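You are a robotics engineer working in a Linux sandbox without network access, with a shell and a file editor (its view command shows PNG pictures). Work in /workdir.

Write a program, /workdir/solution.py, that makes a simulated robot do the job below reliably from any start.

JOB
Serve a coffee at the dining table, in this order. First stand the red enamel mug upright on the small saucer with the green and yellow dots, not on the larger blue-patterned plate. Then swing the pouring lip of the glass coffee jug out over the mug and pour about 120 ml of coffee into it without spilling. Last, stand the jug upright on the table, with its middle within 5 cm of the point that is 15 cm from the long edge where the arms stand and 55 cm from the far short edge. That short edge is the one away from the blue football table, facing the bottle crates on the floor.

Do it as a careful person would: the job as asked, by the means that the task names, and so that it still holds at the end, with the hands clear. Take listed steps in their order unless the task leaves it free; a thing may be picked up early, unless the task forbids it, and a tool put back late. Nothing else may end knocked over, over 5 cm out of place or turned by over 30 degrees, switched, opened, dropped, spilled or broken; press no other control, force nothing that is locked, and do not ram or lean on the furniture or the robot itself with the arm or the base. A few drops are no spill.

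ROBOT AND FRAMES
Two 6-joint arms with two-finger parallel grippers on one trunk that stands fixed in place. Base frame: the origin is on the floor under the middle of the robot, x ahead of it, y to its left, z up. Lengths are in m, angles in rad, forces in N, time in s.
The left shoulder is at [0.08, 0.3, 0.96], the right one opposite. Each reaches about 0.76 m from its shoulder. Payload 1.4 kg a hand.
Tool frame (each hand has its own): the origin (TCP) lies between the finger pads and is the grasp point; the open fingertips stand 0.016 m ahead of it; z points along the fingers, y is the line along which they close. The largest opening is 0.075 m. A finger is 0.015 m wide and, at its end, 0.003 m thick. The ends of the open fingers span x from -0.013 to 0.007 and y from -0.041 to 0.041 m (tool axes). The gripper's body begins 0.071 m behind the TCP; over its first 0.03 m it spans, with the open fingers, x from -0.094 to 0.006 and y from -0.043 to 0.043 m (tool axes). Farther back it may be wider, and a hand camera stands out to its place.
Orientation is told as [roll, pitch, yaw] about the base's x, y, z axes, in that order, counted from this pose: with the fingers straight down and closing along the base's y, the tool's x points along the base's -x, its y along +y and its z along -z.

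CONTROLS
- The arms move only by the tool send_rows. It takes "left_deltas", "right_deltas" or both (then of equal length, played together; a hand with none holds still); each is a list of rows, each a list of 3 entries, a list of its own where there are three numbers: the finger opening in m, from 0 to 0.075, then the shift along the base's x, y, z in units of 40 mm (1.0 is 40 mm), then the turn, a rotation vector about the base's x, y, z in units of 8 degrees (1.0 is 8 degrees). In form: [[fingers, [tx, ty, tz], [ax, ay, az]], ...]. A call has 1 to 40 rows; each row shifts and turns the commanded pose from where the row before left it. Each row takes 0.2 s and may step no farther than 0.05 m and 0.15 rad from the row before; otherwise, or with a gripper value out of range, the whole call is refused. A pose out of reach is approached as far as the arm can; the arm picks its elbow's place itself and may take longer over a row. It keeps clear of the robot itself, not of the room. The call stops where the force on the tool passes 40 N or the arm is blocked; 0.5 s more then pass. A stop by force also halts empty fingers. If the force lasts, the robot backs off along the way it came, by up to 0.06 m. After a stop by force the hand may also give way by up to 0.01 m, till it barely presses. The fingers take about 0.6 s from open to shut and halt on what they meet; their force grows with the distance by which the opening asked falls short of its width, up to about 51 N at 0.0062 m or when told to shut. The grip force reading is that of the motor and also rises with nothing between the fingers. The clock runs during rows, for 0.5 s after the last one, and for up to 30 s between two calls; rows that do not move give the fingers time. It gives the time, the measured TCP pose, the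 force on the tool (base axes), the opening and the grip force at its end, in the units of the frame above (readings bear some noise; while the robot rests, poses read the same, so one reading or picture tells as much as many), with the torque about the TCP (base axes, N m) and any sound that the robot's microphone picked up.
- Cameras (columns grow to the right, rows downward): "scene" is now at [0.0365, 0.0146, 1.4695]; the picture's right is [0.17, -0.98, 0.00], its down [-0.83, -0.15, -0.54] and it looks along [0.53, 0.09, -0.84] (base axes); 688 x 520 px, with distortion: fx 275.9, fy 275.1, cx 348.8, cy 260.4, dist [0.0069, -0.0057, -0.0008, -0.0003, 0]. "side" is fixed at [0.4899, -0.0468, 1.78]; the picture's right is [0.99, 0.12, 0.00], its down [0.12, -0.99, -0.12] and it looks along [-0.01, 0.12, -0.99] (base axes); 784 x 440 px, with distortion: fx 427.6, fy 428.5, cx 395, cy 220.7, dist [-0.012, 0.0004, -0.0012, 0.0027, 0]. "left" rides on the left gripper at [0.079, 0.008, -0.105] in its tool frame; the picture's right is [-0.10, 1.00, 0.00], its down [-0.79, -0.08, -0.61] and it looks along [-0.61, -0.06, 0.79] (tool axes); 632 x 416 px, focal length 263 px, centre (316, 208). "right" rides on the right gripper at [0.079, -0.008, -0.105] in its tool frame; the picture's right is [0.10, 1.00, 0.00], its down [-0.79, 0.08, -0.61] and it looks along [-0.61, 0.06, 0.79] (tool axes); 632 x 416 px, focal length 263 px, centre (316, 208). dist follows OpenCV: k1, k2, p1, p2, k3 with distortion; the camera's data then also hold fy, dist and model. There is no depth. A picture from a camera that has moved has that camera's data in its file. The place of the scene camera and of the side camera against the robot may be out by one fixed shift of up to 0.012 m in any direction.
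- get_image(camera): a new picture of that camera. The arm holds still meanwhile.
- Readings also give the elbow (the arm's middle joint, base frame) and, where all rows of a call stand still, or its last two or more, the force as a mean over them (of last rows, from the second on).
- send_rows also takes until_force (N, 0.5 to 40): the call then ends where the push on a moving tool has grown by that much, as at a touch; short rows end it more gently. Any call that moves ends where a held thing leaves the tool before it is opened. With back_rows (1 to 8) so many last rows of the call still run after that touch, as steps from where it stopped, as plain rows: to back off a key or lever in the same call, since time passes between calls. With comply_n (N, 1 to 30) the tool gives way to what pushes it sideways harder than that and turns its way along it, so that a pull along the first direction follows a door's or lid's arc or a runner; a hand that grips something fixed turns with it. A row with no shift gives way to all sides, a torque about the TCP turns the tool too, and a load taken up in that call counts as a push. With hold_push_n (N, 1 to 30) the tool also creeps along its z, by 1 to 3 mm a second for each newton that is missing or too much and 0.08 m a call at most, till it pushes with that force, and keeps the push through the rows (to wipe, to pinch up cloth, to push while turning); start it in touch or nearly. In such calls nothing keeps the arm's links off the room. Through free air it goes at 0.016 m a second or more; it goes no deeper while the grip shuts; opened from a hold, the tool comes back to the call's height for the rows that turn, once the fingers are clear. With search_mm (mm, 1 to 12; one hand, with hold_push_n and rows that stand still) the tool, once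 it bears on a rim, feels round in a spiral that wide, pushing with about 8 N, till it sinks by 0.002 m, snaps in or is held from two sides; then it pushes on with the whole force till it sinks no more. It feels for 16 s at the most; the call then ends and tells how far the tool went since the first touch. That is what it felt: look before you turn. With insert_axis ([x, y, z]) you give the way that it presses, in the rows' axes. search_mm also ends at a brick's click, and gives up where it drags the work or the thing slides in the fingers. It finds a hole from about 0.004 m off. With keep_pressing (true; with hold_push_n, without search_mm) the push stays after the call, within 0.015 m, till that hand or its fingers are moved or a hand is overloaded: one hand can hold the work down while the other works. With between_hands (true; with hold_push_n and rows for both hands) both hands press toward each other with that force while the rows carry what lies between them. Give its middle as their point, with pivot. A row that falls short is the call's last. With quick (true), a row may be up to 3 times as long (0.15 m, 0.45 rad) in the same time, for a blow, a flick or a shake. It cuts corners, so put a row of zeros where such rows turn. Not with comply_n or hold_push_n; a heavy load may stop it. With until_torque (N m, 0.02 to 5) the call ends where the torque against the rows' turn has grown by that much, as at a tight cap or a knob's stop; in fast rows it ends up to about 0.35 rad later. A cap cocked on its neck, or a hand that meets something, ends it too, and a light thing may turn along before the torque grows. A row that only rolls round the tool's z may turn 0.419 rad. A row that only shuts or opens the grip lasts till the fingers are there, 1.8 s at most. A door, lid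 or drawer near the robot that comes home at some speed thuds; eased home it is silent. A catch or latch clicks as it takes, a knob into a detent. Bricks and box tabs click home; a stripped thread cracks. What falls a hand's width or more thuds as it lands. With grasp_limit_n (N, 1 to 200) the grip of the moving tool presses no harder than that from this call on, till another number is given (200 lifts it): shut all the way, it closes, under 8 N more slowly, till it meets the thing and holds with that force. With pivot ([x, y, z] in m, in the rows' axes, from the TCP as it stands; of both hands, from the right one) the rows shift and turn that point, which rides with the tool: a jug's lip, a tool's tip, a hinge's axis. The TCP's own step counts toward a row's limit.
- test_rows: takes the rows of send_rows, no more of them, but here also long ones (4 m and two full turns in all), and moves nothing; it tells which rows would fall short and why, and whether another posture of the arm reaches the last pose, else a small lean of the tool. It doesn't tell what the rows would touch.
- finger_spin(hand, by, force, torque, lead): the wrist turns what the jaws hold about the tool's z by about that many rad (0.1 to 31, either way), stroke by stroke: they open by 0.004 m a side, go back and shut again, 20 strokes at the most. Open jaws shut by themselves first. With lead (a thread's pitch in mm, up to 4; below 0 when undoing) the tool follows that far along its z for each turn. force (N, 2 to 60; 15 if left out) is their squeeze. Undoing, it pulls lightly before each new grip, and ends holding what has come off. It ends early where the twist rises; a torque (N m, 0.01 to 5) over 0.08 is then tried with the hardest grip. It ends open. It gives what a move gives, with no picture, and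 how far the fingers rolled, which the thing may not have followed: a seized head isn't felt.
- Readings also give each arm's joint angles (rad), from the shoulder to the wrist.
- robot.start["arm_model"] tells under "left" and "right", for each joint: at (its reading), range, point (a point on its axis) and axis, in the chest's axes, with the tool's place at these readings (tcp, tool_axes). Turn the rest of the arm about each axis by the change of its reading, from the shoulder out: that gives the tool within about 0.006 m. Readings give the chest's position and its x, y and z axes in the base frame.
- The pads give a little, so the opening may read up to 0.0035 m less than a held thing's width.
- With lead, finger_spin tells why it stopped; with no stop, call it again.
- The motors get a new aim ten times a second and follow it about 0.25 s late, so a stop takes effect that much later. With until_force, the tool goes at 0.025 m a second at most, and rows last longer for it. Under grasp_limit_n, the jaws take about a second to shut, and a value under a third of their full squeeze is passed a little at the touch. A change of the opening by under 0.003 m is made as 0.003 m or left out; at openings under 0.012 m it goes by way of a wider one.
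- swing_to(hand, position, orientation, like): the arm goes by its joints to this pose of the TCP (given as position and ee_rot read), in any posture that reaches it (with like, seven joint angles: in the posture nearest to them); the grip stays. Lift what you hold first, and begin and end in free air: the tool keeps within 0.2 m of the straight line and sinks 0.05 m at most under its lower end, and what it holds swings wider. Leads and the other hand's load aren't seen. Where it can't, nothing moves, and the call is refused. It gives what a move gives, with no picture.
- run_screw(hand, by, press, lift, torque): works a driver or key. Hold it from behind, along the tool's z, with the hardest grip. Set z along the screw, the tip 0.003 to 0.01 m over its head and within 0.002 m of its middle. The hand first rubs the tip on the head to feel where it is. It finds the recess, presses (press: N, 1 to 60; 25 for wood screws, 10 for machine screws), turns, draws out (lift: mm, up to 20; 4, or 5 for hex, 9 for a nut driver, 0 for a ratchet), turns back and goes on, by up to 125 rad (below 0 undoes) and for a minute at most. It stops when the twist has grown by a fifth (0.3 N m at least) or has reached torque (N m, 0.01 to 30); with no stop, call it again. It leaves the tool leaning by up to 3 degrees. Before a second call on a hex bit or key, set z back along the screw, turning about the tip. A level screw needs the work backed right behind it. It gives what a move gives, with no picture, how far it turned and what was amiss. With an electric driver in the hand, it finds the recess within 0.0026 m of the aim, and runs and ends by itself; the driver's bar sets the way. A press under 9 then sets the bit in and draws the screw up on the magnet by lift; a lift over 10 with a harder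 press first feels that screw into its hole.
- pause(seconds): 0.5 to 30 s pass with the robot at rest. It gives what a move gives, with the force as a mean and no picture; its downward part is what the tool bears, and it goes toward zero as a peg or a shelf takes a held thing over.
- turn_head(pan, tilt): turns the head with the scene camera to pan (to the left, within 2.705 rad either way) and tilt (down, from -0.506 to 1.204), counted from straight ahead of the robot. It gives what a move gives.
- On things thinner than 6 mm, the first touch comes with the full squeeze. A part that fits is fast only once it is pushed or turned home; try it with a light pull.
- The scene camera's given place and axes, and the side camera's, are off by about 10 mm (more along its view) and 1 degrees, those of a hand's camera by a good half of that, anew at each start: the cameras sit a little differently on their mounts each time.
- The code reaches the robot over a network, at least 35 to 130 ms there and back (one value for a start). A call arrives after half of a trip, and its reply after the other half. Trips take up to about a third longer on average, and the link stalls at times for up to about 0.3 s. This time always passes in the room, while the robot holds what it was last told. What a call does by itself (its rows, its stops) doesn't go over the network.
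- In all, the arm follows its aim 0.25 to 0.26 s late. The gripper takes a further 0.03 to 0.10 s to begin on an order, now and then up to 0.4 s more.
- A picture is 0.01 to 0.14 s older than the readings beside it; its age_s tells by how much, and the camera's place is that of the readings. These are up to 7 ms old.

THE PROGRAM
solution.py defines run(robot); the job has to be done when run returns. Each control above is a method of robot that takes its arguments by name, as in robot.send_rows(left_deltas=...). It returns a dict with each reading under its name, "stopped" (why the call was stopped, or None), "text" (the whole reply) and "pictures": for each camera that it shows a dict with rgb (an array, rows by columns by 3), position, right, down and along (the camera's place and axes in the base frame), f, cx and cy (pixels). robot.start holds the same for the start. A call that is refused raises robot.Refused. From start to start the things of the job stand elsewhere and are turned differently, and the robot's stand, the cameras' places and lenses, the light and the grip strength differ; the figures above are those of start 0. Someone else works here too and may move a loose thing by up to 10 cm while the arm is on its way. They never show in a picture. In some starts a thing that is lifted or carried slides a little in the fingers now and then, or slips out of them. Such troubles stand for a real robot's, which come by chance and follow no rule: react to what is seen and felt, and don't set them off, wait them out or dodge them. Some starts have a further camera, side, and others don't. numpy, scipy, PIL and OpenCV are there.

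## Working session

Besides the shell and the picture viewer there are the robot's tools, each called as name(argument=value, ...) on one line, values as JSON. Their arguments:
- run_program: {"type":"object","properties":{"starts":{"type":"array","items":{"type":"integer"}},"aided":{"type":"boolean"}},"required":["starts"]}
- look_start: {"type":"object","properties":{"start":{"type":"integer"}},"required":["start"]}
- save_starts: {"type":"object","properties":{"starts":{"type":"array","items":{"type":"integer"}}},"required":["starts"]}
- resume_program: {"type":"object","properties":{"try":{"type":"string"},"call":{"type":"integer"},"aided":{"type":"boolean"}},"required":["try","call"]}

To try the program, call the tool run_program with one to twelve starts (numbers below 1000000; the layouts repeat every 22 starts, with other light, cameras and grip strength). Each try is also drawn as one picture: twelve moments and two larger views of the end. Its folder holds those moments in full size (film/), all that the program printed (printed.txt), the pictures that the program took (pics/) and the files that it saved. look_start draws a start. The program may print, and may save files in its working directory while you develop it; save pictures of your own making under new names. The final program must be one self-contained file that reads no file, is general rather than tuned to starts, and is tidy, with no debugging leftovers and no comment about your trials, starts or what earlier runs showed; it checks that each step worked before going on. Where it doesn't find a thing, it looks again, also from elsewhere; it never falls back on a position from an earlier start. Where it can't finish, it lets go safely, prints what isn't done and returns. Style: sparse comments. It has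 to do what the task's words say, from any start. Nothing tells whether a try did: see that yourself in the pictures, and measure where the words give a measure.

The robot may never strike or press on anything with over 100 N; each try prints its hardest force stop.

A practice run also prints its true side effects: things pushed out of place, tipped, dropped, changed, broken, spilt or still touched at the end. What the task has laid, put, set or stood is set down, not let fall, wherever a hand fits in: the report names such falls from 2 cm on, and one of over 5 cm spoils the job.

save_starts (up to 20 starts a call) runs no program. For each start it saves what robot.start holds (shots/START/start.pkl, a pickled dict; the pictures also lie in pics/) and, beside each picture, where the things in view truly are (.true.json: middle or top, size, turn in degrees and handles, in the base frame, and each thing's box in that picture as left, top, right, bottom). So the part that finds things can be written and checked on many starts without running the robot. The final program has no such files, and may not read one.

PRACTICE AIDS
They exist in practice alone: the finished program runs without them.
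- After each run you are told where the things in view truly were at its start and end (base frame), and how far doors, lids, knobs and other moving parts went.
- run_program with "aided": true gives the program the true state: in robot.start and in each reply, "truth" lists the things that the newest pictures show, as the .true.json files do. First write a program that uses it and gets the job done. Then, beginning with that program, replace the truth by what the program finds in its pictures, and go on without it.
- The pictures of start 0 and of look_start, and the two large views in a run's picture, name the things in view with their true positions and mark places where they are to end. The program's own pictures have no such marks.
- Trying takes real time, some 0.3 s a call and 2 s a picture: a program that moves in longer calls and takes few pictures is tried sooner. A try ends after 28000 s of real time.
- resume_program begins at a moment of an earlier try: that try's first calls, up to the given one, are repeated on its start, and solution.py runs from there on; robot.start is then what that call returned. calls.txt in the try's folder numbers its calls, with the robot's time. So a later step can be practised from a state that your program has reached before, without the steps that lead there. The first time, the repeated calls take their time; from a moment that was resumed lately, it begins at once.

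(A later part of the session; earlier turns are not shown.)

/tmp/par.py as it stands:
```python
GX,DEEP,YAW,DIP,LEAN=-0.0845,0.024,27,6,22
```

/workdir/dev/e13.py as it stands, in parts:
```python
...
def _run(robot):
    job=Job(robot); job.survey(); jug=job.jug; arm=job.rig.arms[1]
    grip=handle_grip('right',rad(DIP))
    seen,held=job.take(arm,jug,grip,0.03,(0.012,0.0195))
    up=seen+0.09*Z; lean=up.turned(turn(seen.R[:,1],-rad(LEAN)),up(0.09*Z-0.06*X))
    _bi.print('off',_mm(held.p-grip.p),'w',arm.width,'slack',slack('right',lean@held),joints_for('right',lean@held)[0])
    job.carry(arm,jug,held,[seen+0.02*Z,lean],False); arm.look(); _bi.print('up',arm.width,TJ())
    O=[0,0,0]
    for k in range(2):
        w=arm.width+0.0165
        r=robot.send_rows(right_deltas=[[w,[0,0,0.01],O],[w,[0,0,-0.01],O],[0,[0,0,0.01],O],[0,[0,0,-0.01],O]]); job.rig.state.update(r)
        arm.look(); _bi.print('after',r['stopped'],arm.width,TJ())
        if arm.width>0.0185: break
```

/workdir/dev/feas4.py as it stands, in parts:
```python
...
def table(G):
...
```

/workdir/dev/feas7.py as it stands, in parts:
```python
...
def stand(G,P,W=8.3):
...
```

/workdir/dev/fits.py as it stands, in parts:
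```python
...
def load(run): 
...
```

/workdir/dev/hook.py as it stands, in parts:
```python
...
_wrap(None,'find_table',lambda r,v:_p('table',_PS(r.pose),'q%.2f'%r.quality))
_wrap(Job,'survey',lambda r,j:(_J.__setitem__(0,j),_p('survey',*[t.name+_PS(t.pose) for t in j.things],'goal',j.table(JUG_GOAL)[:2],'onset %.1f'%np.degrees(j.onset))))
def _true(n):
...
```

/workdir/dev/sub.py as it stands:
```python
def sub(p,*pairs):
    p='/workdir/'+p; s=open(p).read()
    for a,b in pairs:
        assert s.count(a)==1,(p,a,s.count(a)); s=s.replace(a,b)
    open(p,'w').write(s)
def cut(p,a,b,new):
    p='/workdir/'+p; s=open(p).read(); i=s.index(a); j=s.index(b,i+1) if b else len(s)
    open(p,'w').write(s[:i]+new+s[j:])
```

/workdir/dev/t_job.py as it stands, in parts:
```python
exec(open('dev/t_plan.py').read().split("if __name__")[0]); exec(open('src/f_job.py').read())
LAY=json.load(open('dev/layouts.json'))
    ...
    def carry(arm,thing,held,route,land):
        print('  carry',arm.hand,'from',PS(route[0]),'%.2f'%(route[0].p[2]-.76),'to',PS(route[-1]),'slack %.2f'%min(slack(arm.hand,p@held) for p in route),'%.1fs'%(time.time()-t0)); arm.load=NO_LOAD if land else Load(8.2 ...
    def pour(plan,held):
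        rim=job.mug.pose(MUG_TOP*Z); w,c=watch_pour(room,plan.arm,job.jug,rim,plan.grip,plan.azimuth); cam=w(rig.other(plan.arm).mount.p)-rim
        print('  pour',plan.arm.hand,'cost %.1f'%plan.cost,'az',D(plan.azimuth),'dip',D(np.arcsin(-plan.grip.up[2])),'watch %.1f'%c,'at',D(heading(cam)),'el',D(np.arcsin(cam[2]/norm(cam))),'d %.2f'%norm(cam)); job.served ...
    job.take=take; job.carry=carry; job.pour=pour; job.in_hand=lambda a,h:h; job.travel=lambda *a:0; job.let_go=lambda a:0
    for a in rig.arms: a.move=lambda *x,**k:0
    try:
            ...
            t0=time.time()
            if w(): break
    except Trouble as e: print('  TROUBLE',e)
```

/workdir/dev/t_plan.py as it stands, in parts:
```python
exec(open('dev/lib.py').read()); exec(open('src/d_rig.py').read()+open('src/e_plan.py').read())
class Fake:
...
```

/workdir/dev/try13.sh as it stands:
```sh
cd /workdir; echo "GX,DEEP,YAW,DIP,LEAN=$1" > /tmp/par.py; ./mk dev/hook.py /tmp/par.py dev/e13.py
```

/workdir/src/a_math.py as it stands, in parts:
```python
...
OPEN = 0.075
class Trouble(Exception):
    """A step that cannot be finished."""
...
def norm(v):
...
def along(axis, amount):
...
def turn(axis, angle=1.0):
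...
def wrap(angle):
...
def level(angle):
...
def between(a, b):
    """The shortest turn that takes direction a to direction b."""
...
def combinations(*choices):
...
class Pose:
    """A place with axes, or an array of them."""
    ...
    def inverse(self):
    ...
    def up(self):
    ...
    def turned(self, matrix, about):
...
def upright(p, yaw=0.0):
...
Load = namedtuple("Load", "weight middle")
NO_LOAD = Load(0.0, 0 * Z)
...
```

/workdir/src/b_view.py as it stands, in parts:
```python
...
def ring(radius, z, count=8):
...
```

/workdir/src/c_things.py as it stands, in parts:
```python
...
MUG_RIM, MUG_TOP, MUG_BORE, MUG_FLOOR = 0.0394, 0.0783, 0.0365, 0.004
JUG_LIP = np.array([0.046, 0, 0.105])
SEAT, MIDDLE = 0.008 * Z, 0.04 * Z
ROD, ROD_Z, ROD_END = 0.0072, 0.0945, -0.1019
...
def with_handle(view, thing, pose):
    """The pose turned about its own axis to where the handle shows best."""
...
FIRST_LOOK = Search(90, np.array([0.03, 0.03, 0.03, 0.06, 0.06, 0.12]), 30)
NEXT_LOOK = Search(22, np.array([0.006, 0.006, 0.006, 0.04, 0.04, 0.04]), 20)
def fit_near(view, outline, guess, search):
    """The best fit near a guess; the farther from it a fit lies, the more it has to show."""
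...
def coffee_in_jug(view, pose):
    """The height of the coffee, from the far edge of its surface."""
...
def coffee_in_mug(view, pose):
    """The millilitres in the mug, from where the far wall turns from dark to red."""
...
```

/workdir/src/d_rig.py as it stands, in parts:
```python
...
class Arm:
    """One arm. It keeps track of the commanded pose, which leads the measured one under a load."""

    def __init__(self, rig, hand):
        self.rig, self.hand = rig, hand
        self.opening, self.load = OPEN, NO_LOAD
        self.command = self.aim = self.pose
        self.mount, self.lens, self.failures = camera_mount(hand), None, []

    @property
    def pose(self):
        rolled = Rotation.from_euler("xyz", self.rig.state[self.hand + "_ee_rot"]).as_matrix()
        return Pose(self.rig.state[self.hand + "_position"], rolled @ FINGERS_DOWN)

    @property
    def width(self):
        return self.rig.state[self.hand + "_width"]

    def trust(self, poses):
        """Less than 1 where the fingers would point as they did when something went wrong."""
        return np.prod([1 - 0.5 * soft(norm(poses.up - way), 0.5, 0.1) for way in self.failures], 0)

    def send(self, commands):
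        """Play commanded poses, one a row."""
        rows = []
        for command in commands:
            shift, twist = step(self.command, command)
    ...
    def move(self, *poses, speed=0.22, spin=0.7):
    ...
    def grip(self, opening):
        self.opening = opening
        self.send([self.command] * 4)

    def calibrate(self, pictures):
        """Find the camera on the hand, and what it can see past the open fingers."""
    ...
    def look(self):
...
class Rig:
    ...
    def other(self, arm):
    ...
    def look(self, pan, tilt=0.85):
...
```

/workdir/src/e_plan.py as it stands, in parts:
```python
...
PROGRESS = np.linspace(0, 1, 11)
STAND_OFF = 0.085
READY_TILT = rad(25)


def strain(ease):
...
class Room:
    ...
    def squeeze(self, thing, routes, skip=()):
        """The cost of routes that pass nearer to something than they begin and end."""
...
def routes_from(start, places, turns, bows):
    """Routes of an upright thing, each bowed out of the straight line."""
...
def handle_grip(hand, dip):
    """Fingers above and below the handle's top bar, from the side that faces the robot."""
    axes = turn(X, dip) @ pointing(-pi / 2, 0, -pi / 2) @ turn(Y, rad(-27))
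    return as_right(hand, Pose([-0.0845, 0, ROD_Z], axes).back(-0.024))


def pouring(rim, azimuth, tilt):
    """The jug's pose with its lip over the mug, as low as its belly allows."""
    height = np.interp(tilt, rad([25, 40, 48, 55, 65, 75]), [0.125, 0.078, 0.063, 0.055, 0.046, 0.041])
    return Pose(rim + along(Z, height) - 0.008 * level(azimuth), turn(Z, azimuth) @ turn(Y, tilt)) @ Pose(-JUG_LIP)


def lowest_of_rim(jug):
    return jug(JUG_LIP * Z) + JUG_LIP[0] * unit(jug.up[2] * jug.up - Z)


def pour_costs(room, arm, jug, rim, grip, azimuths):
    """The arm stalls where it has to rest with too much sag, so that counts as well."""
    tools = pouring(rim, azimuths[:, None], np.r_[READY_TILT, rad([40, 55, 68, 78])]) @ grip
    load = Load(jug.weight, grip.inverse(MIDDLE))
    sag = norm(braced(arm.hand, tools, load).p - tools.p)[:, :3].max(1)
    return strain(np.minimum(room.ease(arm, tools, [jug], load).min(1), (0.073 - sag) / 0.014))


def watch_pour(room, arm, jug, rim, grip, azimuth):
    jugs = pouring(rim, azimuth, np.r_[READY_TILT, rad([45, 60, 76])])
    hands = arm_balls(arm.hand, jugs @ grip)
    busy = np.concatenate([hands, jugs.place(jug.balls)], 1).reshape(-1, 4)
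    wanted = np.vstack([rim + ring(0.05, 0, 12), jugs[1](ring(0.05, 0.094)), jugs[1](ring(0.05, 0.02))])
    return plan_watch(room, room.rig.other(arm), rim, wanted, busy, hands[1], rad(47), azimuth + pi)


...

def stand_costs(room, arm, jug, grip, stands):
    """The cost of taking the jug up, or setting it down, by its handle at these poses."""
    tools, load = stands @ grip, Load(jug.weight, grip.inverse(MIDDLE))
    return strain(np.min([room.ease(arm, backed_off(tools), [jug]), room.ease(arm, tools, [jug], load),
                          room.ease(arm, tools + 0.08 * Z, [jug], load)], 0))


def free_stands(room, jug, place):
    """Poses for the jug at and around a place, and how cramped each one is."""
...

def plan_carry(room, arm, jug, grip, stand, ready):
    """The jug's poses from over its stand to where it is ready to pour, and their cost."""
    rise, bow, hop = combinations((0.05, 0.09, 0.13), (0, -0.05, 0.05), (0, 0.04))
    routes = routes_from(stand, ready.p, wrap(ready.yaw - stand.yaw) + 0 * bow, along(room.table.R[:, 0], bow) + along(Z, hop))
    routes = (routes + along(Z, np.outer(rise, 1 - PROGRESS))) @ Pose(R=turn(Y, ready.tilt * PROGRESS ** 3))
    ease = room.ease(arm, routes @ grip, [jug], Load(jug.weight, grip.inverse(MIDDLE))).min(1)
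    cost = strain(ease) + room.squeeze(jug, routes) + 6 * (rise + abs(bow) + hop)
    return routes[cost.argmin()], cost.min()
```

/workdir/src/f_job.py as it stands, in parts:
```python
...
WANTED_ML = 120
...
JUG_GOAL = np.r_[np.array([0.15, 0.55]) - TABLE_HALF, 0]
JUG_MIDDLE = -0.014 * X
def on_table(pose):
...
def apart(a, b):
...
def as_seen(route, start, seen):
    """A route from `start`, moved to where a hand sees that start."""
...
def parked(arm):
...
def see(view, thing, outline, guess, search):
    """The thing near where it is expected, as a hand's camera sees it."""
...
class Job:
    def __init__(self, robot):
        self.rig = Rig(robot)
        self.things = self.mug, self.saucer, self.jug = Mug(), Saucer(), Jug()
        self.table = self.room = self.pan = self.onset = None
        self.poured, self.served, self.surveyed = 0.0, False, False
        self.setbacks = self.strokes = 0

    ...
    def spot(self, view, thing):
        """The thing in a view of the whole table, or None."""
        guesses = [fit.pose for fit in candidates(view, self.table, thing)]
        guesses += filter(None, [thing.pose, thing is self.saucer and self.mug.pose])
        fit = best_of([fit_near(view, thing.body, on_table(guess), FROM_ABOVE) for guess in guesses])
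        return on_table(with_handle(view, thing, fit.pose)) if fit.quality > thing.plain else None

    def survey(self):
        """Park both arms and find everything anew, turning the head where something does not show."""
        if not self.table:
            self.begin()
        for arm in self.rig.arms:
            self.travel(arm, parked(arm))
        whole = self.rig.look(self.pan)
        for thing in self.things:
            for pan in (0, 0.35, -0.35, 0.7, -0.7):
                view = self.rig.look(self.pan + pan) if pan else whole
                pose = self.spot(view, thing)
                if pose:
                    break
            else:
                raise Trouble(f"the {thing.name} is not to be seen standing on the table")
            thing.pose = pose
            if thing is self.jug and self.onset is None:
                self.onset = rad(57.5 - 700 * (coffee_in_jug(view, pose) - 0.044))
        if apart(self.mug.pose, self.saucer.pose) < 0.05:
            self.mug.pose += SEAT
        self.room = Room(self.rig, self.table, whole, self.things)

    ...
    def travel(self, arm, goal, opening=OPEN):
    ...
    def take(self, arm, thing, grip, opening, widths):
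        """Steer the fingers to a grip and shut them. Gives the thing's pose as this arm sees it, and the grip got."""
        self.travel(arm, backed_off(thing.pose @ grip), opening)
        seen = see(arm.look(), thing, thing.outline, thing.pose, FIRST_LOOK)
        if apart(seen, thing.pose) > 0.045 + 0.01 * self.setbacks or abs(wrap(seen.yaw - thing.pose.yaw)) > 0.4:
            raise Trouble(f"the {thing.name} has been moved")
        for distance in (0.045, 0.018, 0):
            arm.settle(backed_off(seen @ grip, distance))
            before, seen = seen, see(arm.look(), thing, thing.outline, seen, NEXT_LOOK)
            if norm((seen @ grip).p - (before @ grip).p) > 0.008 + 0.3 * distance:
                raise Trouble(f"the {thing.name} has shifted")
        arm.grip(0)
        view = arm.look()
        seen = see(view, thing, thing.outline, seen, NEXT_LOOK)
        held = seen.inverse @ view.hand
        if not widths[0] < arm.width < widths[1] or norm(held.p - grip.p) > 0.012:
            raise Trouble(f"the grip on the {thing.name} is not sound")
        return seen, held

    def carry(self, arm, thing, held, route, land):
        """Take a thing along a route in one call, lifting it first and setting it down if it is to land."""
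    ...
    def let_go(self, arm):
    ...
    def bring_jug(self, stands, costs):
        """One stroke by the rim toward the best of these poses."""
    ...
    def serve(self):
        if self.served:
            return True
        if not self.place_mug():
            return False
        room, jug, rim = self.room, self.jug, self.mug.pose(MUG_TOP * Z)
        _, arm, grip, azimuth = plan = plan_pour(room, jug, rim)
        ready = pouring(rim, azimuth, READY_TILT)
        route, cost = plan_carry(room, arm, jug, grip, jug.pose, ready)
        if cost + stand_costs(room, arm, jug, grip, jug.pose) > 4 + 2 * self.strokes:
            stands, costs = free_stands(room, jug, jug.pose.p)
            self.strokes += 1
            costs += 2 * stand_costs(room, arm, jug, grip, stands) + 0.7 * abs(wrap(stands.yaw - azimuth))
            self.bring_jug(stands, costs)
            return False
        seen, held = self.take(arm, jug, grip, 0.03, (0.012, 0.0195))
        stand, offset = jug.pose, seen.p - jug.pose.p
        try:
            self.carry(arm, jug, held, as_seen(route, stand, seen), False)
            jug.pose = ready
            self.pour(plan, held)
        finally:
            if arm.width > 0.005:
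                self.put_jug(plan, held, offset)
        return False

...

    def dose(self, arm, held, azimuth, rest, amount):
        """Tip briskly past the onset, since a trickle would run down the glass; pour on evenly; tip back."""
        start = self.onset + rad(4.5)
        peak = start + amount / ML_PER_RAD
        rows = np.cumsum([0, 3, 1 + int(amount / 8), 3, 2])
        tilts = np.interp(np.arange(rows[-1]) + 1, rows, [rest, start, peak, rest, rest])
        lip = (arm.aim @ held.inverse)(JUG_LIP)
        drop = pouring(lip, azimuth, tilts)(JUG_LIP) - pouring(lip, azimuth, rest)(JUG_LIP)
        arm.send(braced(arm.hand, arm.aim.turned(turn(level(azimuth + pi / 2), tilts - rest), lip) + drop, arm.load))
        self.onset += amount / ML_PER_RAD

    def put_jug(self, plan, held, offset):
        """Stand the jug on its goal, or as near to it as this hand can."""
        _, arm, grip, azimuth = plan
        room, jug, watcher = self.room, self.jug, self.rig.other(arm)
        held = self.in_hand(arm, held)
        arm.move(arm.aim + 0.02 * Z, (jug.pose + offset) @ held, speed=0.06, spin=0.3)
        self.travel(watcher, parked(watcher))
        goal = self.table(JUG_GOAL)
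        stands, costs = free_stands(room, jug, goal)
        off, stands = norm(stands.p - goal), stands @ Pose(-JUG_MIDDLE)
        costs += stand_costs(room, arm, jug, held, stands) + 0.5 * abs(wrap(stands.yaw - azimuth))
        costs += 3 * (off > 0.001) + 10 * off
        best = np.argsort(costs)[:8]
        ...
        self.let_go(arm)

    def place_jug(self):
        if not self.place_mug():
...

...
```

```bash
cd /workdir && python - <<'E'
import sys; sys.path.insert(0,'dev')
from sub import sub,cut
sub('src/e_plan.py',
("READY_TILT = rad(25)\n","READY_TILT, LEAN = rad(25), rad(21)\nFULCRUM = np.array([-0.056, 0, ROD_Z - ROD])\n"),
('''    """Fingers above and below the handle's top bar, from the side that faces the robot."""''',
 '''    """Fingers above and below the whole of the handle's top bar, from the side that faces the robot."""'''),
('''def pouring(rim,''','''def tipped(angle):
    """The jug tipped forward over the lower finger."""
    return Pose().turned(turn(Y, angle), FULCRUM)


def pouring(rim,'''),
("    jugs = pouring(rim, azimuth, np.r_[READY_TILT, rad([45, 60, 76])])\n",
 "    jugs = pouring(rim, azimuth, np.r_[READY_TILT, rad([45, 60, 76]), READY_TILT])\n    jugs = jugs @ tipped(np.r_[0, 0, 0, 0, -READY_TILT - LEAN])\n"),
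("    tools = pouring(rim, azimuths[:, None], np.r_[READY_TILT, rad([40, 55, 68, 78])]) @ grip\n",
 "    jugs = pouring(rim, azimuths[:, None], np.r_[READY_TILT, READY_TILT, rad([40, 55, 68, 78])])\n    tools = jugs @ tipped(np.r_[-READY_TILT - LEAN, np.zeros(5)]) @ grip\n"),
("[:, :3].max(1)","[:, :4].max(1)"),
("room.ease(arm, tools + 0.08 * Z, [jug], load)], 0))","room.ease(arm, stands @ tipped(-LEAN) @ grip + 0.06 * Z, [jug], load)], 0))"),
)
cut('src/e_plan.py','def plan_carry',None,'''def plan_carry(room, arm, jug, grip, stand, over, lean=LEAN):
    """The jug's poses from just above its stand to an upright pose over the mug, and their cost.

    It is carried leaning back, so that it stays on the fingers and keeps its coffee should the grip give.
    """
    rise, bow, hop = combinations((0.04, 0.08, 0.12), (0, -0.05, 0.05), (0, 0.04))
    bows = along(room.table.R[:, 0], bow) + along(Z, hop)
    routes = routes_from(stand, over.p, wrap(over.yaw - stand.yaw) + 0 * bow, bows)
    routes = (routes + along(Z, np.outer(rise, 1 - PROGRESS))) @ tipped(-lean)
    ease = room.ease(arm, routes @ grip, [jug], Load(jug.weight, grip.inverse(MIDDLE))).min(1)
    cost = strain(ease) + room.squeeze(jug, routes) + 6 * (rise + abs(bow) + hop)
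    return [stand @ tipped(-lean) + 0.03 * Z, *routes[cost.argmin()]], cost.min()
''')
sub('src/f_job.py',
("        self.table = self.room = self.pan = self.onset = None\n        self.poured, self.served, self.surveyed = 0.0, False, False\n",
 "        self.table = self.room = self.pan = self.onset = None\n        self.depths, self.poured, self.served, self.surveyed = [], 0.0, False, False\n"),
("        return on_table(with_handle(view, thing, fit.pose)) if fit.quality > thing.plain else None\n",
 "        return with_handle(view, thing, fit.pose) if fit.quality > thing.plain else None\n"),
('''            thing.pose = pose
            if thing is self.jug and self.onset is None:
                self.onset = rad(57.5 - 700 * (coffee_in_jug(view, pose) - 0.044))
''','''            thing.pose = on_table(pose)
            if thing is self.jug:
                self.depths.append(coffee_in_jug(view, pose))
'''),
("            if norm((seen @ grip).p - (before @ grip).p) > 0.008 + 0.3 * distance:\n",
 "            if norm((seen @ grip).p - (before @ grip).p) > 0.011 + 0.25 * distance:\n"),
('''        ready = pouring(rim, azimuth, READY_TILT)
        route, cost = plan_carry(room, arm, jug, grip, jug.pose, ready)
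''','''        over = pouring(rim, azimuth, READY_TILT) @ tipped(-READY_TILT)
        route, cost = plan_carry(room, arm, jug, grip, jug.pose, over)
'''),
("            costs += 2 * stand_costs(room, arm, jug, grip, stands) + 0.7 * abs(wrap(stands.yaw - azimuth))\n            self.bring_jug(stands, costs)\n",
 "            costs += sum(stand_costs(room, arm, jug, grip, stands @ upright(0 * Z, yaw)) for yaw in (-0.17, 0.17))\n            self.bring_jug(stands, costs + 0.7 * abs(wrap(stands.yaw - azimuth)))\n"),
)
cut('src/f_job.py','        stand, offset = jug.pose','    def dose','''        try:
            self.carry(arm, jug, held, [as_seen(pose, jug.pose, seen) for pose in route], False)
            self.pour(plan, held)
        finally:
            if arm.width > 0.005:
                self.put_jug(plan, held, seen, over)
        return False

    def in_hand(self, arm, held):
        """The grip on the jug as it is now. A handle that has tipped wedges the fingers apart."""
        view, held = arm.look(), tipped(40 * arm.given).inverse @ held
        fit = fit_near(view, self.jug.outline, view.hand @ held.inverse, NEXT_LOOK)
        return fit.pose.inverse @ view.hand if fit.quality > 0.35 else held

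    def pour(self, plan, held):
        """Pour in doses; between them the other hand's camera reads the mug and steers the lip."""
        _, arm, grip, azimuth = plan
        watcher, mug, axis = self.rig.other(arm), self.mug.pose, level(azimuth + pi / 2)
        self.travel(watcher, watch_pour(self.room, arm, self.jug, mug(MUG_TOP * Z), grip, azimuth)[0])
        arm.check_hold()
        arm.move(arm.aim @ held.inverse @ tipped(LEAN + READY_TILT) @ held, speed=0.06, spin=0.35)
        held = self.in_hand(arm, held)
        self.onset = self.onset or rad(57.2 - 850 * (np.median(self.depths) - 0.044))
        link, bias, attempt, dosed = None, None, 0, False
        while attempt < 7 and self.onset < rad(80):
            view, felt, search = watcher.look(), arm.pose @ held.inverse, NEXT_LOOK if link else FIRST_LOOK
            mug = see(view, self.mug, self.mug.body, mug, search)
            self.poured = coffee_in_mug(view, mug)
            if self.poured > WANTED_ML - 8:
                self.served = True
                return
            arm.check_hold()
            view.pose = view.pose.turned(between(mug.up, Z), mug.p)
            jug = see(view, self.jug, self.jug.body, link @ felt if link else felt, search)
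            # The tilt shows best in the first look. The joints count on from there, and doses from the first dose.
            link, bias = jug @ felt.inverse, bias if link else jug.tilt - felt.tilt
            if not dosed:
                tilt = felt.tilt + bias
            rest = max(tilt, self.onset - rad(12))
            miss = pouring(mug.p + MUG_TOP * Z, azimuth, rest)(JUG_LIP) - lowest_of_rim(jug)
            if rest - tilt < rad(3) and norm(miss) < 0.005 + 0.001 * attempt:
                self.dose(arm, held, azimuth, tilt, min(WANTED_ML + 2 - self.poured, 65))
                attempt, dosed = 0, True
            else:
                aim = arm.aim.turned(turn(axis, rest - tilt), (arm.aim @ held.inverse)(JUG_LIP))
                arm.move(aim + miss * (1 if attempt == 0 else 0.75), speed=0.05, spin=0.2)
                tilt, attempt = rest, attempt + 1
        raise Trouble("the lip does not come over the mug" if attempt else "no more coffee comes")

''')
cut('src/f_job.py','    def put_jug','    def place_jug','''    def put_jug(self, plan, held, seen, over):
        """Stand the jug on its goal or as near to it as this hand can; with the mug still to fill, where it stood."""
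        _, arm, grip, azimuth = plan
        room, jug, watcher = self.room, self.jug, self.rig.other(arm)
        held, lean = self.in_hand(arm, held), max(0.0, LEAN - 40 * arm.given)
        goal = self.table(JUG_GOAL) if self.served else jug.pose(JUG_MIDDLE)
        stands, costs = free_stands(room, jug, goal)
        off, stands = norm(stands.p - goal), stands @ Pose(-JUG_MIDDLE)
        costs += stand_costs(room, arm, jug, held, stands, lean) + 0.5 * abs(wrap(stands.yaw - jug.pose.yaw))
        costs += 3 * (off > 0.001) + 10 * off
        best = np.argsort(costs)[:8]
        routes, extra = zip(*(plan_carry(room, arm, jug, held, stands[i], over, lean) for i in best))
        i = np.argmin(costs[best] + extra)
        route = [as_seen(pose, jug.pose, seen) for pose in [*routes[i][::-1], *(stands[best[i]] + [0.008 * Z, 0 * Z])]]
        arm.move(arm.aim + 0.02 * Z, route[0] @ held, speed=0.06, spin=0.35)
        self.travel(watcher, parked(watcher))
        arm.load = arm.load._replace(weight=arm.load.weight - 0.0098 * self.poured)
        self.carry(arm, jug, held, route, True)
        self.let_go(arm)

''')
sub('src/e_plan.py',("def stand_costs(room, arm, jug, grip, stands):","def stand_costs(room, arm, jug, grip, stands, lean=LEAN):"),("stands @ tipped(-LEAN) @ grip","stands @ tipped(-lean) @ grip"))
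sub('src/d_rig.py',
("        self.opening, self.load = OPEN, NO_LOAD\n","        self.opening, self.gripped, self.load = OPEN, OPEN, NO_LOAD\n"),
('''    def trust(self''','''    @property
    def given(self):
        """How far the fingers have been pushed apart since they shut."""
        return max(0.0, self.width - self.gripped)

    def check_hold(self):
        if abs(self.width - self.gripped) > 0.0035:
            raise Trouble(f"the load has slipped in the {self.hand} hand")

    def trust(self'''),
("        self.send([self.command] * 4)\n","        self.send([self.command] * 4)\n        self.gripped = self.width\n"),
)
sub('dev/hook.py',("'onset %.1f'%np.degrees(j.onset))))","'depth %.1f'%(1e3*j.depths[-1]))))"))
sub('dev/t_job.py',("    for a in rig.arms: a.move","    for a in rig.arms: a.gripped=1; a.move"))
E
grep -n "def as_seen" -A4 src/f_job.py; time python dev/t_job.py 2>&1 | cut -c1-150 | head -150
```

```text
18:def as_seen(route, start, seen):
19-    """A route from `start`, moved to where a hand sees that start."""
20-    return Pose(route.p - start.p + seen.p, route.R @ start.R.T @ seen.R)
21-
22-
== 10 mug (0.63 0.31 -30) sau (0.54 0.09 0) jug (0.56 -0.19 162)
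  shift mug left cost 0.2 dip 50 head -28 -> (0.54 0.09 -15) True 0.8s
  shift jug right cost 2.2 dip 48 head -53 -> (0.56 -0.19 -80) True 1.1s
  carry left from (0.57 -0.22 -80) 0.06 to (0.52 0.11 -54) slack 0.44 0.3s
  pour left cost 5.8 az -54 dip 14 watch 3.1 at -70 el 47 d 0.41
  carry left from (0.52 0.11 -54) 0.18 to (0.57 -0.23 -80) slack 0.21 0.6s
  shift jug right cost 1.0 dip 48 head -55 -> (0.63 -0.31 -80) True 0.8s
== 11 mug (0.47 0.28 -18) sau (0.43 0.09 0) jug (0.61 -0.19 -129)
  shift mug left cost 0.3 dip 50 head -16 -> (0.43 0.09 42) True 0.8s
  shift jug right cost 5.1 dip 41 head 60 -> (0.61 -0.19 113) False 0.9s
  carry right from (0.60 -0.17 113) 0.06 to (0.42 0.06 72) slack 0.43 0.1s
  pour right cost 0.7 az 72 dip 14 watch 1.0 at 110 el 47 d 0.35
  carry right from (0.42 0.06 72) 0.18 to (0.66 -0.12 110) slack 0.34 0.3s
  shift jug right cost 0.8 dip 41 head 45 -> (0.66 -0.12 113) True 0.6s
== 13 mug (0.51 0.32 126) sau (0.52 -0.01 0) jug (0.51 -0.31 120)
  shift mug left cost 0.3 dip 50 head -62 -> (0.52 -0.01 171) True 0.6s
  shift jug right cost 2.4 dip 48 head -35 -> (0.63 -0.19 110) True 1.2s
  carry right from (0.62 -0.17 110) 0.06 to (0.51 -0.03 60) slack 0.25 0.3s
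  pour right cost 2.0 az 60 dip 7 watch 1.2 at 116 el 47 d 0.41
  carry right from (0.51 -0.03 60) 0.18 to (0.56 -0.36 100) slack 0.07 0.5s
  shift jug right cost 1.3 dip 48 head -5 -> (0.56 -0.36 110) True 0.6s
== 17 mug (0.62 0.18 -135) sau (0.54 -0.02 0) jug (0.50 -0.27 -165)
  shift mug left cost 0.2 dip 50 head 23 -> (0.54 -0.02 -165) True 0.6s
  shift jug right cost 4.3 dip 48 head 40 -> (0.62 -0.19 110) True 1.0s
  carry right from (0.61 -0.16 110) 0.06 to (0.53 -0.04 60) slack 0.21 0.2s
  pour right cost 1.6 az 60 dip 7 watch 1.4 at 96 el 47 d 0.41
  carry right from (0.53 -0.04 60) 0.18 to (0.60 -0.35 100) slack 0.18 0.4s
  shift jug right cost 1.2 dip 48 head -45 -> (0.60 -0.35 110) True 0.5s
== 19 mug (0.59 0.17 -99) sau (0.46 -0.15 0) jug (0.58 -0.43 87)
  shift mug left cost 0.4 dip 50 head 39 -> (0.46 -0.15 -174) True 0.7s
  carry right from (0.58 -0.40 87) 0.06 to (0.45 -0.17 54) slack 0.18 0.2s
  pour right cost 1.6 az 54 dip 14 watch 1.9 at 72 el 47 d 0.41
  carry right from (0.45 -0.17 54) 0.18 to (0.54 -0.50 70) slack 0.18 0.5s
  shift jug right cost 0.6 dip 48 head -78 -> (0.53 -0.50 87) True 0.7s
== 2 mug (0.54 0.26 -174) sau (0.58 -0.09 0) jug (0.69 -0.27 0)
  shift mug left cost 0.1 dip 42 head -16 -> (0.58 -0.09 -174) True 0.7s
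  shift jug right cost 3.4 dip 41 head -19 -> (0.72 -0.31 40) True 1.1s
  carry right from (0.74 -0.30 40) 0.06 to (0.57 -0.11 54) slack 0.29 0.2s
  pour right cost 2.3 az 54 dip 7 watch 1.8 at 83 el 47 d 0.41
  carry right from (0.57 -0.11 54) 0.18 to (0.58 -0.30 100) slack 0.08 0.5s
  shift jug right cost 3.0 dip 41 head 11 -> (0.59 -0.31 40) True 0.8s
== 20 mug (0.52 -0.02 0) sau (0.50 -0.18 0) jug (0.48 -0.49 -99)
  shift mug right cost 0.0 dip 50 head 2 -> (0.50 -0.18 0) True 0.7s
  shift jug right cost 2.8 dip 48 head -104 -> (0.57 -0.53 -10) True 1.1s
  carry right from (0.60 -0.54 -10) 0.06 to (0.49 -0.20 48) slack 0.29 0.3s
  pour right cost 3.2 az 48 dip 14 watch 3.5 at 73 el 47 d 0.41
  carry right from (0.49 -0.20 48) 0.18 to (0.55 -0.37 80) slack 0.18 0.6s
  shift jug right cost 1.0 dip 48 head -5 -> (0.56 -0.39 -10) True 0.8s
== 3 mug (0.68 0.27 141) sau (0.55 -0.03 0) jug (0.51 -0.27 -63)
  shift mug left cost 0.2 dip 50 head -37 -> (0.55 -0.03 156) True 0.9s
  shift jug right cost 7.0 dip 48 head -68 -> (0.61 -0.21 75) False 1.2s
  shift jug right cost 1.2 dip 41 head 17 -> (0.70 -0.21 80) True 1.2s
  carry right from (0.70 -0.19 80) 0.06 to (0.54 -0.05 60) slack 0.29 0.3s
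  pour right cost 1.9 az 60 dip 7 watch 1.6 at 96 el 47 d 0.41
  carry right from (0.54 -0.05 60) 0.18 to (0.58 -0.29 110) slack 0.12 0.5s
  shift jug right cost 1.1 dip 41 head 21 -> (0.59 -0.29 80) True 0.7s
== 4 mug (0.63 0.45 -60) sau (0.53 0.20 0) jug (0.66 -0.08 168)
  shift mug left cost 0.3 dip 58 head 27 -> (0.53 0.20 -15) True 0.8s
  shift jug right cost 2.7 dip 41 head -13 -> (0.60 -0.12 -120) True 1.2s
  carry left from (0.58 -0.15 -120) 0.06 to (0.52 0.22 -48) slack 0.37 0.3s
  pour left cost 7.0 az -48 dip 14 watch 3.2 at -83 el 47 d 0.41
  carry left from (0.52 0.22 -48) 0.18 to (0.58 -0.16 -120) slack 0.37 0.5s
  shift jug right cost 0.3 dip 48 head -25 -> (0.58 -0.16 -120) True 0.8s
== 5 mug (0.52 0.32 -48) sau (0.55 0.12 0) jug (0.60 -0.14 144)
  shift mug left cost 0.3 dip 50 head -46 -> (0.55 0.12 -3) True 0.8s
  shift jug right cost 4.6 dip 41 head -35 -> (0.60 -0.22 -100) True 1.6s
  carry left from (0.60 -0.25 -100) 0.06 to (0.54 0.14 -54) slack 0.22 0.5s
  pour left cost 6.5 az -54 dip 7 watch 1.7 at -90 el 47 d 0.41
  carry left from (0.54 0.14 -54) 0.18 to (0.61 -0.22 -100) slack 0.14 0.7s
== 6 mug (0.61 0.31 24) sau (0.52 0.09 0) jug (0.54 -0.20 -123)
  shift mug left cost 0.1 dip 50 head 26 -> (0.52 0.09 9) True 0.8s
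  shift jug right cost 3.5 dip 41 head 76 -> (0.63 -0.20 110) True 1.3s
  carry right from (0.62 -0.18 110) 0.06 to (0.51 0.07 66) slack 0.28 0.3s
  pour right cost 3.5 az 66 dip 7 watch 1.1 at 115 el 47 d 0.35
  carry right from (0.51 0.07 66) 0.18 to (0.58 -0.25 110) slack 0.11 0.6s
  shift jug right cost 0.5 dip 48 head 25 -> (0.58 -0.25 110) True 0.6s
== 9 mug (0.59 0.40 51) sau (0.58 0.11 0) jug (0.67 -0.13 138)
  shift mug left cost 0.3 dip 50 head 53 -> (0.58 0.11 6) True 0.8s
  shift jug right cost 6.6 dip 41 head -23 -> (0.60 -0.19 -137) False 1.3s
  shift jug right cost 1.3 dip 48 head -32 -> (0.60 -0.19 -90) True 1.2s
  carry left from (0.60 -0.22 -90) 0.06 to (0.57 0.13 -48) slack 0.29 0.3s
  pour left cost 5.6 az -48 dip 7 watch 2.9 at -82 el 47 d 0.41
  carry left from (0.57 0.13 -48) 0.18 to (0.66 -0.13 -70) slack 0.21 0.5s
  shift jug right cost 0.6 dip 48 head -5 -> (0.65 -0.13 -90) True 0.6s
== 0 mug (0.48 0.27 -42) sau (0.52 0.03 0) jug (0.70 -0.16 33)
  shift mug left cost 0.5 dip 58 head -55 -> (0.52 0.03 33) True 0.8s
  carry right from (0.72 -0.14 33) 0.06 to (0.51 0.01 60) slack 0.30 0.2s
  pour right cost 1.2 az 60 dip 7 watch 1.2 at 109 el 47 d 0.41
  carry right from (0.51 0.01 60) 0.18 to (0.76 -0.13 50) slack 0.30 0.4s
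  shift jug right cost 5.5 dip 41 head 24 -> (0.70 -0.17 33) False 0.8s
  shift jug right cost 5.7 dip 41 head 24 -> (0.71 -0.18 33) False 0.6s
  shift jug right cost 5.9 dip 41 head 24 -> (0.71 -0.19 33) False 0.7s
  shift jug right cost 6.0 dip 41 head 24 -> (0.71 -0.19 33) False 0.7s
  shift jug right cost 6.0 dip 41 head 24 -> (0.71 -0.19 33) False 0.6s
  shift jug right cost 6.0 dip 41 head 24 -> (0.71 -0.19 33) False 0.6s
  shift jug right cost 6.0 dip 41 head 24 -> (0.71 -0.19 33) False 0.9s
real	1m2.056s
user	0m55.147s
sys	0m7.067s
```

```bash
cd /workdir && python - <<'E'
import sys; sys.path.insert(0,'dev')
from sub import sub,cut
sub('src/e_plan.py',
("rad(25), rad(21)","rad(25), rad(23)"),
('''def tipped(angle):
    """The jug tipped forward over the lower finger."""
    return Pose().turned(turn(Y, angle), FULCRUM)
''','''def tipped(angle, axis=Y):
    """The jug tipped forward over the lower finger."""
    return Pose().turned(turn(axis, angle), FULCRUM)


def leaning(grip, angle=LEAN):
    """The jug is carried leaning back, so that it stays on the fingers and keeps its coffee should the grip give."""
    return tipped(-angle, grip.up * np.sign(grip.up[1]))
'''),
("    jugs = pouring(rim, azimuth, np.r_[READY_TILT, rad([45, 60, 76]), READY_TILT])\n    jugs = jugs @ tipped(np.r_[0, 0, 0, 0, -READY_TILT - LEAN])\n",
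 "    jugs = pour_poses(rim, azimuth, grip)\n"),
("    jugs = pouring(rim, azimuths[:, None], np.r_[READY_TILT, READY_TILT, rad([40, 55, 68, 78])])\n    tools = jugs @ tipped(np.r_[-READY_TILT - LEAN, np.zeros(5)]) @ grip\n",
 "    tools = pour_poses(rim, azimuths[:, None], grip) @ grip\n"),
("def lowest_of_rim","""def pour_poses(rim, azimuth, grip):
    \"\"\"The jug's poses from its arrival to the steepest tilt.\"\"\"
    arrival = np.arange(6) == 0
    jugs = pouring(rim, azimuth, np.r_[READY_TILT, READY_TILT, rad([43, 55, 68, 78])])
    return jugs @ tipped(-READY_TILT * arrival) @ leaning(grip, LEAN * arrival)


def lowest_of_rim"""),
("jugs[1](ring(0.05, 0.094)), jugs[1](ring(0.05, 0.02))","jugs[2](ring(0.05, 0.094)), jugs[2](ring(0.05, 0.02))"),("busy, hands[1], rad(47)","busy, hands[2], rad(47)"),
("stands @ tipped(-lean) @ grip","stands @ leaning(grip, lean) @ grip"),
('''stand, over, lean=LEAN):
    """The jug's poses from just above its stand to an upright pose over the mug, and their cost.

    It is carried leaning back, so that it stays on the fingers and keeps its coffee should the grip give.
    """
''','''stand, ready, lean=LEAN):
    """The jug's poses from just above its stand to over the mug, and their cost."""
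'''),
("    bows = along(room.table.R[:, 0], bow) + along(Z, hop)\n","    over, bows = ready @ tipped(-READY_TILT), along(room.table.R[:, 0], bow) + along(Z, hop)\n"),
("))) @ tipped(-lean)","))) @ leaning(grip, lean)"),("[stand @ tipped(-lean) + 0.03 * Z,","[stand @ leaning(grip, lean) + 0.03 * Z,"),
)
sub('src/f_job.py',
('''        over = pouring(rim, azimuth, READY_TILT) @ tipped(-READY_TILT)
        route, cost = plan_carry(room, arm, jug, grip, jug.pose, over)
''','''        ready = pouring(rim, azimuth, READY_TILT)
        route, cost = plan_carry(room, arm, jug, grip, jug.pose, ready)
'''),
("            self.pour(plan, held)\n","            self.pour(plan, held, as_seen(ready, jug.pose, seen))\n"),
("self.put_jug(plan, held, seen, over)","self.put_jug(plan, held, seen, ready)"),
("def put_jug(self, plan, held, seen, over)","def put_jug(self, plan, held, seen, ready)"),("stands[i], over, lean)","stands[i], ready, lean)"),
("def pour(self, plan, held):","def pour(self, plan, held, ready):"),
("arm.move(arm.aim @ held.inverse @ tipped(LEAN + READY_TILT) @ held, speed","arm.move(ready @ held, speed"),
("        goal = self.table(JUG_GOAL) if self.served else jug.pose(JUG_MIDDLE)\n","        goal, yaw = (self.table(JUG_GOAL), azimuth) if self.served else (jug.pose(JUG_MIDDLE), jug.pose.yaw)\n"),
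("0.5 * abs(wrap(stands.yaw - jug.pose.yaw))","0.5 * abs(wrap(stands.yaw - yaw))"),
)
sub('dev/t_job.py',("def pour(plan,held):","def pour(plan,held,ready):"),("arm.load=NO_LOAD if land","job.landed=route[-1]; arm.load=NO_LOAD if land"),("            if w(): break\n","            job.landed=None; done=w()\n            if job.landed: job.jug.pose=job.landed\n            if done: break\n"))
E
python dev/t_job.py 2>&1 | grep -v "shift mug" | cut -c1-150 | head -150
```

```text
== 10 mug (0.63 0.31 -30) sau (0.54 0.09 0) jug (0.56 -0.19 162)
  shift jug right cost 2.7 dip 48 head 77 -> (0.65 -0.15 120) True 1.5s
  carry right from (0.63 -0.14 118) 0.06 to (0.51 0.08 58) slack 0.31 0.5s
  pour right cost 3.6 az 60 dip 0 watch 1.1 at 117 el 47 d 0.41
  carry right from (0.51 0.08 58) 0.18 to (0.64 -0.30 10) slack 0.27 0.8s
== 11 mug (0.47 0.28 -18) sau (0.43 0.09 0) jug (0.61 -0.19 -129)
  shift jug right cost 5.2 dip 41 head 60 -> (0.62 -0.17 126) False 0.8s
  shift jug right cost 0.8 dip 48 head 21 -> (0.62 -0.17 100) True 0.8s
  carry right from (0.61 -0.15 92) 0.05 to (0.41 0.06 64) slack 0.63 0.1s
  pour right cost 0.8 az 72 dip 14 watch 1.0 at 110 el 47 d 0.35
  carry right from (0.41 0.06 64) 0.18 to (0.67 -0.12 70) slack 0.62 0.3s
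== 13 mug (0.51 0.32 126) sau (0.52 -0.01 0) jug (0.51 -0.31 120)
  shift jug right cost 1.7 dip 48 head -35 -> (0.63 -0.27 100) True 1.2s
  carry right from (0.61 -0.25 95) 0.06 to (0.50 -0.03 55) slack 0.41 0.4s
  pour right cost 1.2 az 60 dip 7 watch 1.3 at 106 el 47 d 0.41
  carry right from (0.50 -0.03 55) 0.18 to (0.57 -0.36 90) slack 0.32 0.7s
== 17 mug (0.62 0.18 -135) sau (0.54 -0.02 0) jug (0.50 -0.27 -165)
  shift jug right cost 11.5 dip 48 head 30 -> (0.62 -0.19 120) True 1.2s
  carry right from (0.59 -0.17 118) 0.06 to (0.52 -0.03 52) slack 0.35 0.4s
  pour right cost 1.9 az 54 dip 0 watch 1.3 at 96 el 47 d 0.41
  carry right from (0.52 -0.03 52) 0.18 to (0.60 -0.35 110) slack 0.27 0.6s
== 19 mug (0.59 0.17 -99) sau (0.46 -0.15 0) jug (0.58 -0.43 87)
  carry right from (0.57 -0.40 82) 0.06 to (0.44 -0.16 49) slack 0.22 0.4s
  pour right cost 1.0 az 54 dip 7 watch 1.1 at 82 el 47 d 0.41
  carry right from (0.44 -0.16 49) 0.18 to (0.54 -0.50 80) slack 0.19 0.7s
== 2 mug (0.54 0.26 -174) sau (0.58 -0.09 0) jug (0.69 -0.27 0)
  shift jug right cost 5.1 dip 41 head 1 -> (0.70 -0.33 28) False 1.3s
  carry right from (0.72 -0.30 26) 0.06 to (0.55 -0.09 40) slack 0.33 0.4s
  pour right cost 3.2 az 42 dip 0 watch 3.2 at 83 el 47 d 0.41
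  carry right from (0.55 -0.09 40) 0.18 to (0.69 -0.35 20) slack 0.30 0.6s
  shift jug right cost 0.8 dip 41 head 21 -> (0.60 -0.31 20) True 0.6s
== 20 mug (0.52 -0.02 0) sau (0.50 -0.18 0) jug (0.48 -0.49 -99)
  shift jug right cost 3.0 dip 48 head -104 -> (0.57 -0.57 -10) True 1.8s
  carry right from (0.60 -0.57 -15) 0.06 to (0.48 -0.19 43) slack 0.35 0.9s
  pour right cost 1.7 az 48 dip 7 watch 1.8 at 73 el 47 d 0.41
  carry right from (0.48 -0.19 43) 0.18 to (0.54 -0.37 90) slack 0.29 1.1s
== 3 mug (0.68 0.27 141) sau (0.55 -0.03 0) jug (0.51 -0.27 -63)
  shift jug right cost 11.3 dip 48 head -68 -> (0.61 -0.21 83) False 1.1s
  shift jug right cost 2.2 dip 41 head -5 -> (0.70 -0.21 110) True 1.4s
  carry right from (0.68 -0.19 108) 0.06 to (0.52 -0.04 46) slack 0.35 0.4s
  pour right cost 2.3 az 48 dip 0 watch 2.3 at 96 el 47 d 0.41
  carry right from (0.52 -0.04 46) 0.18 to (0.66 -0.34 10) slack 0.29 0.6s
  shift jug right cost 0.5 dip 48 head 5 -> (0.60 -0.30 10) True 0.6s
== 4 mug (0.63 0.45 -60) sau (0.53 0.20 0) jug (0.66 -0.08 168)
  shift jug right cost 5.9 dip 41 head -23 -> (0.63 -0.11 -118) False 1.7s
  carry left from (0.61 -0.13 -116) 0.06 to (0.50 0.20 -34) slack 0.29 0.7s
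  pour left cost 5.4 az -36 dip 0 watch 2.9 at -83 el 47 d 0.41
  carry left from (0.50 0.20 -34) 0.18 to (0.59 -0.16 -60) slack 0.22 0.9s
== 5 mug (0.52 0.32 -48) sau (0.55 0.12 0) jug (0.60 -0.14 144)
  shift jug right cost 5.2 dip 41 head -35 -> (0.60 -0.22 -100) True 1.3s
  carry left from (0.59 -0.24 -98) 0.06 to (0.53 0.13 -40) slack 0.22 0.5s
  pour left cost 4.9 az -42 dip 0 watch 2.4 at -80 el 47 d 0.41
  carry left from (0.53 0.13 -40) 0.18 to (0.61 -0.22 -100) slack 0.12 0.7s
== 6 mug (0.61 0.31 24) sau (0.52 0.09 0) jug (0.54 -0.20 -123)
  shift jug right cost 4.6 dip 41 head 76 -> (0.63 -0.08 130) True 0.9s
  carry right from (0.61 -0.07 128) 0.06 to (0.50 0.07 58) slack 0.32 0.1s
  pour right cost 1.4 az 60 dip 0 watch 1.1 at 115 el 47 d 0.41
  carry right from (0.50 0.07 58) 0.18 to (0.58 -0.25 120) slack 0.26 0.4s
== 9 mug (0.59 0.40 51) sau (0.58 0.11 0) jug (0.67 -0.13 138)
  shift jug right cost 6.7 dip 41 head -23 -> (0.60 -0.19 -137) False 1.4s
  shift jug right cost 1.5 dip 48 head -32 -> (0.60 -0.19 -80) True 1.3s
  carry left from (0.59 -0.22 -78) 0.06 to (0.56 0.12 -40) slack 0.31 0.4s
  pour left cost 5.0 az -42 dip 0 watch 2.5 at -82 el 47 d 0.41
  carry left from (0.56 0.12 -40) 0.18 to (0.66 -0.13 -70) slack 0.18 0.6s
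== 0 mug (0.48 0.27 -42) sau (0.52 0.03 0) jug (0.70 -0.16 33)
  shift jug right cost 5.3 dip 41 head 24 -> (0.70 -0.19 49) False 0.9s
  carry right from (0.71 -0.16 47) 0.06 to (0.49 0.02 52) slack 0.31 0.2s
  pour right cost 1.1 az 54 dip 0 watch 1.1 at 109 el 47 d 0.41
  carry right from (0.49 0.02 52) 0.18 to (0.76 -0.13 60) slack 0.34 0.4s
```

```bash
cd /workdir && python - <<'E'
import sys; sys.path.insert(0,'dev')
from sub import sub,cut
sub('dev/e13.py',("lean=up.turned(turn(seen.R[:,1],-rad(LEAN)),up(0.09*Z-0.06*X))","lean=up@(leaning(grip,rad(LN)) if ROLL else tipped(-rad(LN)))"))
sub('dev/try13.sh',("DIP,LEAN=","DIP,LN,ROLL="))
E
sh dev/try13.sh "-0.0845,0.024,27,6,12,0"
```

```text
(no output)
```

resume_program(try="runs/026_start12", call=104, aided=true)

```text
start 12: the program ran to its end; ended at 198 s after 27 calls; force stops 0; side effects: coffee maker jug is still touched; picture: runs/040_start12/film.png
truly, at the start (base frame, m): enamel mug middle [0.588, 0.334, 0.799], turned -110.0 degrees; painted saucer middle [0.555, 0.06, 0.772], turned -23.0 degrees; coffee jug middle [0.689, -0.202, 0.812], turned -91.0 degrees; dining table top [0.85, -0.15, 0.76], turned 0.0 degrees; four-six domino middle [0.573, -0.525, 0.765], turned 146.0 degrees; six-six domino middle [0.652, -0.514, 0.765], turned -169.0 degrees; blue-rimmed glass middle [0.675, 0.47, 0.818], turned 10.0 degrees; blank-one domino middle [0.578, -0.606, 0.765], turned -111.0 degrees; one-three domino middle [0.66, -0.598, 0.765], turned 95.0 degrees; one-two domino middle [0.586, -0.686, 0.765], turned 72.0 degrees
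truly, at the end (base frame, m): enamel mug middle [0.533, 0.05, 0.807], turned -153.0 degrees; painted saucer middle [0.555, 0.06, 0.772], turned -23.0 degrees; coffee jug middle [0.638, -0.172, 0.895], turned -72.0 degrees; dining table top [0.85, -0.15, 0.76], turned 0.0 degrees; palm basket middle [0.85, -0.016, 0.796], turned 0.0 degrees; tostada middle [0.85, -0.016, 0.783], turned -180.0 degrees; tostada middle [0.85, -0.016, 0.771], turned -144.0 degrees; six-six domino middle [0.652, -0.514, 0.765], turned -169.0 degrees; four-six domino middle [0.573, -0.525, 0.765], turned 146.0 degrees; blank-two domino middle [0.735, -0.518, 0.765], turned 143.0 degrees; three-three domino middle [0.814, -0.517, 0.765], turned 149.0 degrees; one-three domino middle [0.66, -0.598, 0.765], turned 95.0 degrees; blank-one domino middle [0.578, -0.606, 0.765], turned -111.0 degrees
off [3 2 0] w 0.0149 slack 0.4064832623208763 [ 0.474  0.962  1.534 -0.871  2.694 -1.308]
up 0.0144 ([0.644, -0.167, 0.913], -68.0, 12)
after None 0.0257 ([0.638, -0.172, 0.895], -72.0, 15)
[27] END cpu 5 ml [] 0
```

```bash
cd /workdir && sh dev/try13.sh "-0.0845,0.024,27,12,4,0"
```

```text
(no output)
```

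resume_program(try="runs/026_start12", call=104, aided=true)

```text
start 12: the program ran to its end; ended at 203 s after 31 calls; force stops 0; side effects: coffee maker jug tipped; tostada tipped; spilled 262 ml or g; tostada was pushed out of place; coffee maker jug is still touched; something was spilt; picture: runs/041_start12/film.png
truly, at the start (base frame, m): enamel mug middle [0.588, 0.334, 0.799], turned -110.0 degrees; painted saucer middle [0.555, 0.06, 0.772], turned -23.0 degrees; coffee jug middle [0.689, -0.202, 0.812], turned -91.0 degrees; dining table top [0.85, -0.15, 0.76], turned 0.0 degrees; four-six domino middle [0.573, -0.525, 0.765], turned 146.0 degrees; six-six domino middle [0.652, -0.514, 0.765], turned -169.0 degrees; blue-rimmed glass middle [0.675, 0.47, 0.818], turned 10.0 degrees; blank-one domino middle [0.578, -0.606, 0.765], turned -111.0 degrees; one-three domino middle [0.66, -0.598, 0.765], turned 95.0 degrees; one-two domino middle [0.586, -0.686, 0.765], turned 72.0 degrees
truly, at the end (base frame, m): enamel mug middle [0.533, 0.05, 0.807], turned -153.0 degrees; painted saucer middle [0.555, 0.06, 0.772], turned -23.0 degrees; coffee jug middle [0.609, -0.183, 0.886], turned -65.0 degrees; dining table top [0.85, -0.15, 0.76], turned 0.0 degrees; tostada middle [0.699, -0.08, 0.762], turned -164.0 degrees; tostada middle [0.8, -0.239, 0.764], turned 172.0 degrees; tostada middle [0.897, -0.226, 0.762], turned -101.0 degrees; palm basket middle [0.85, -0.016, 0.796], turned 0.0 degrees; six-six domino middle [0.652, -0.514, 0.765], turned -169.0 degrees; four-six domino middle [0.573, -0.525, 0.765], turned 146.0 degrees; blank-two domino middle [0.735, -0.518, 0.765], turned 143.0 degrees; three-three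 domino middle [0.814, -0.517, 0.765], turned 149.0 degrees; one-three domino middle [0.66, -0.598, 0.765], turned 95.0 degrees; blank-one domino middle [0.578, -0.606, 0.765], turned -111.0 degrees
off [7 1 0] w 0.0149 slack 0.44839033036420917 [ 0.466  0.872  1.498 -0.423  2.652 -1.093]
up 0.0242 ([0.635, -0.17, 0.894], -71.0, 19)
after None 0.0173 ([0.608, -0.182, 0.887], -65.0, 73)
after None 0.0173 ([0.609, -0.183, 0.886], -65.0, 73)
[31] END cpu 5 ml [] 0
```

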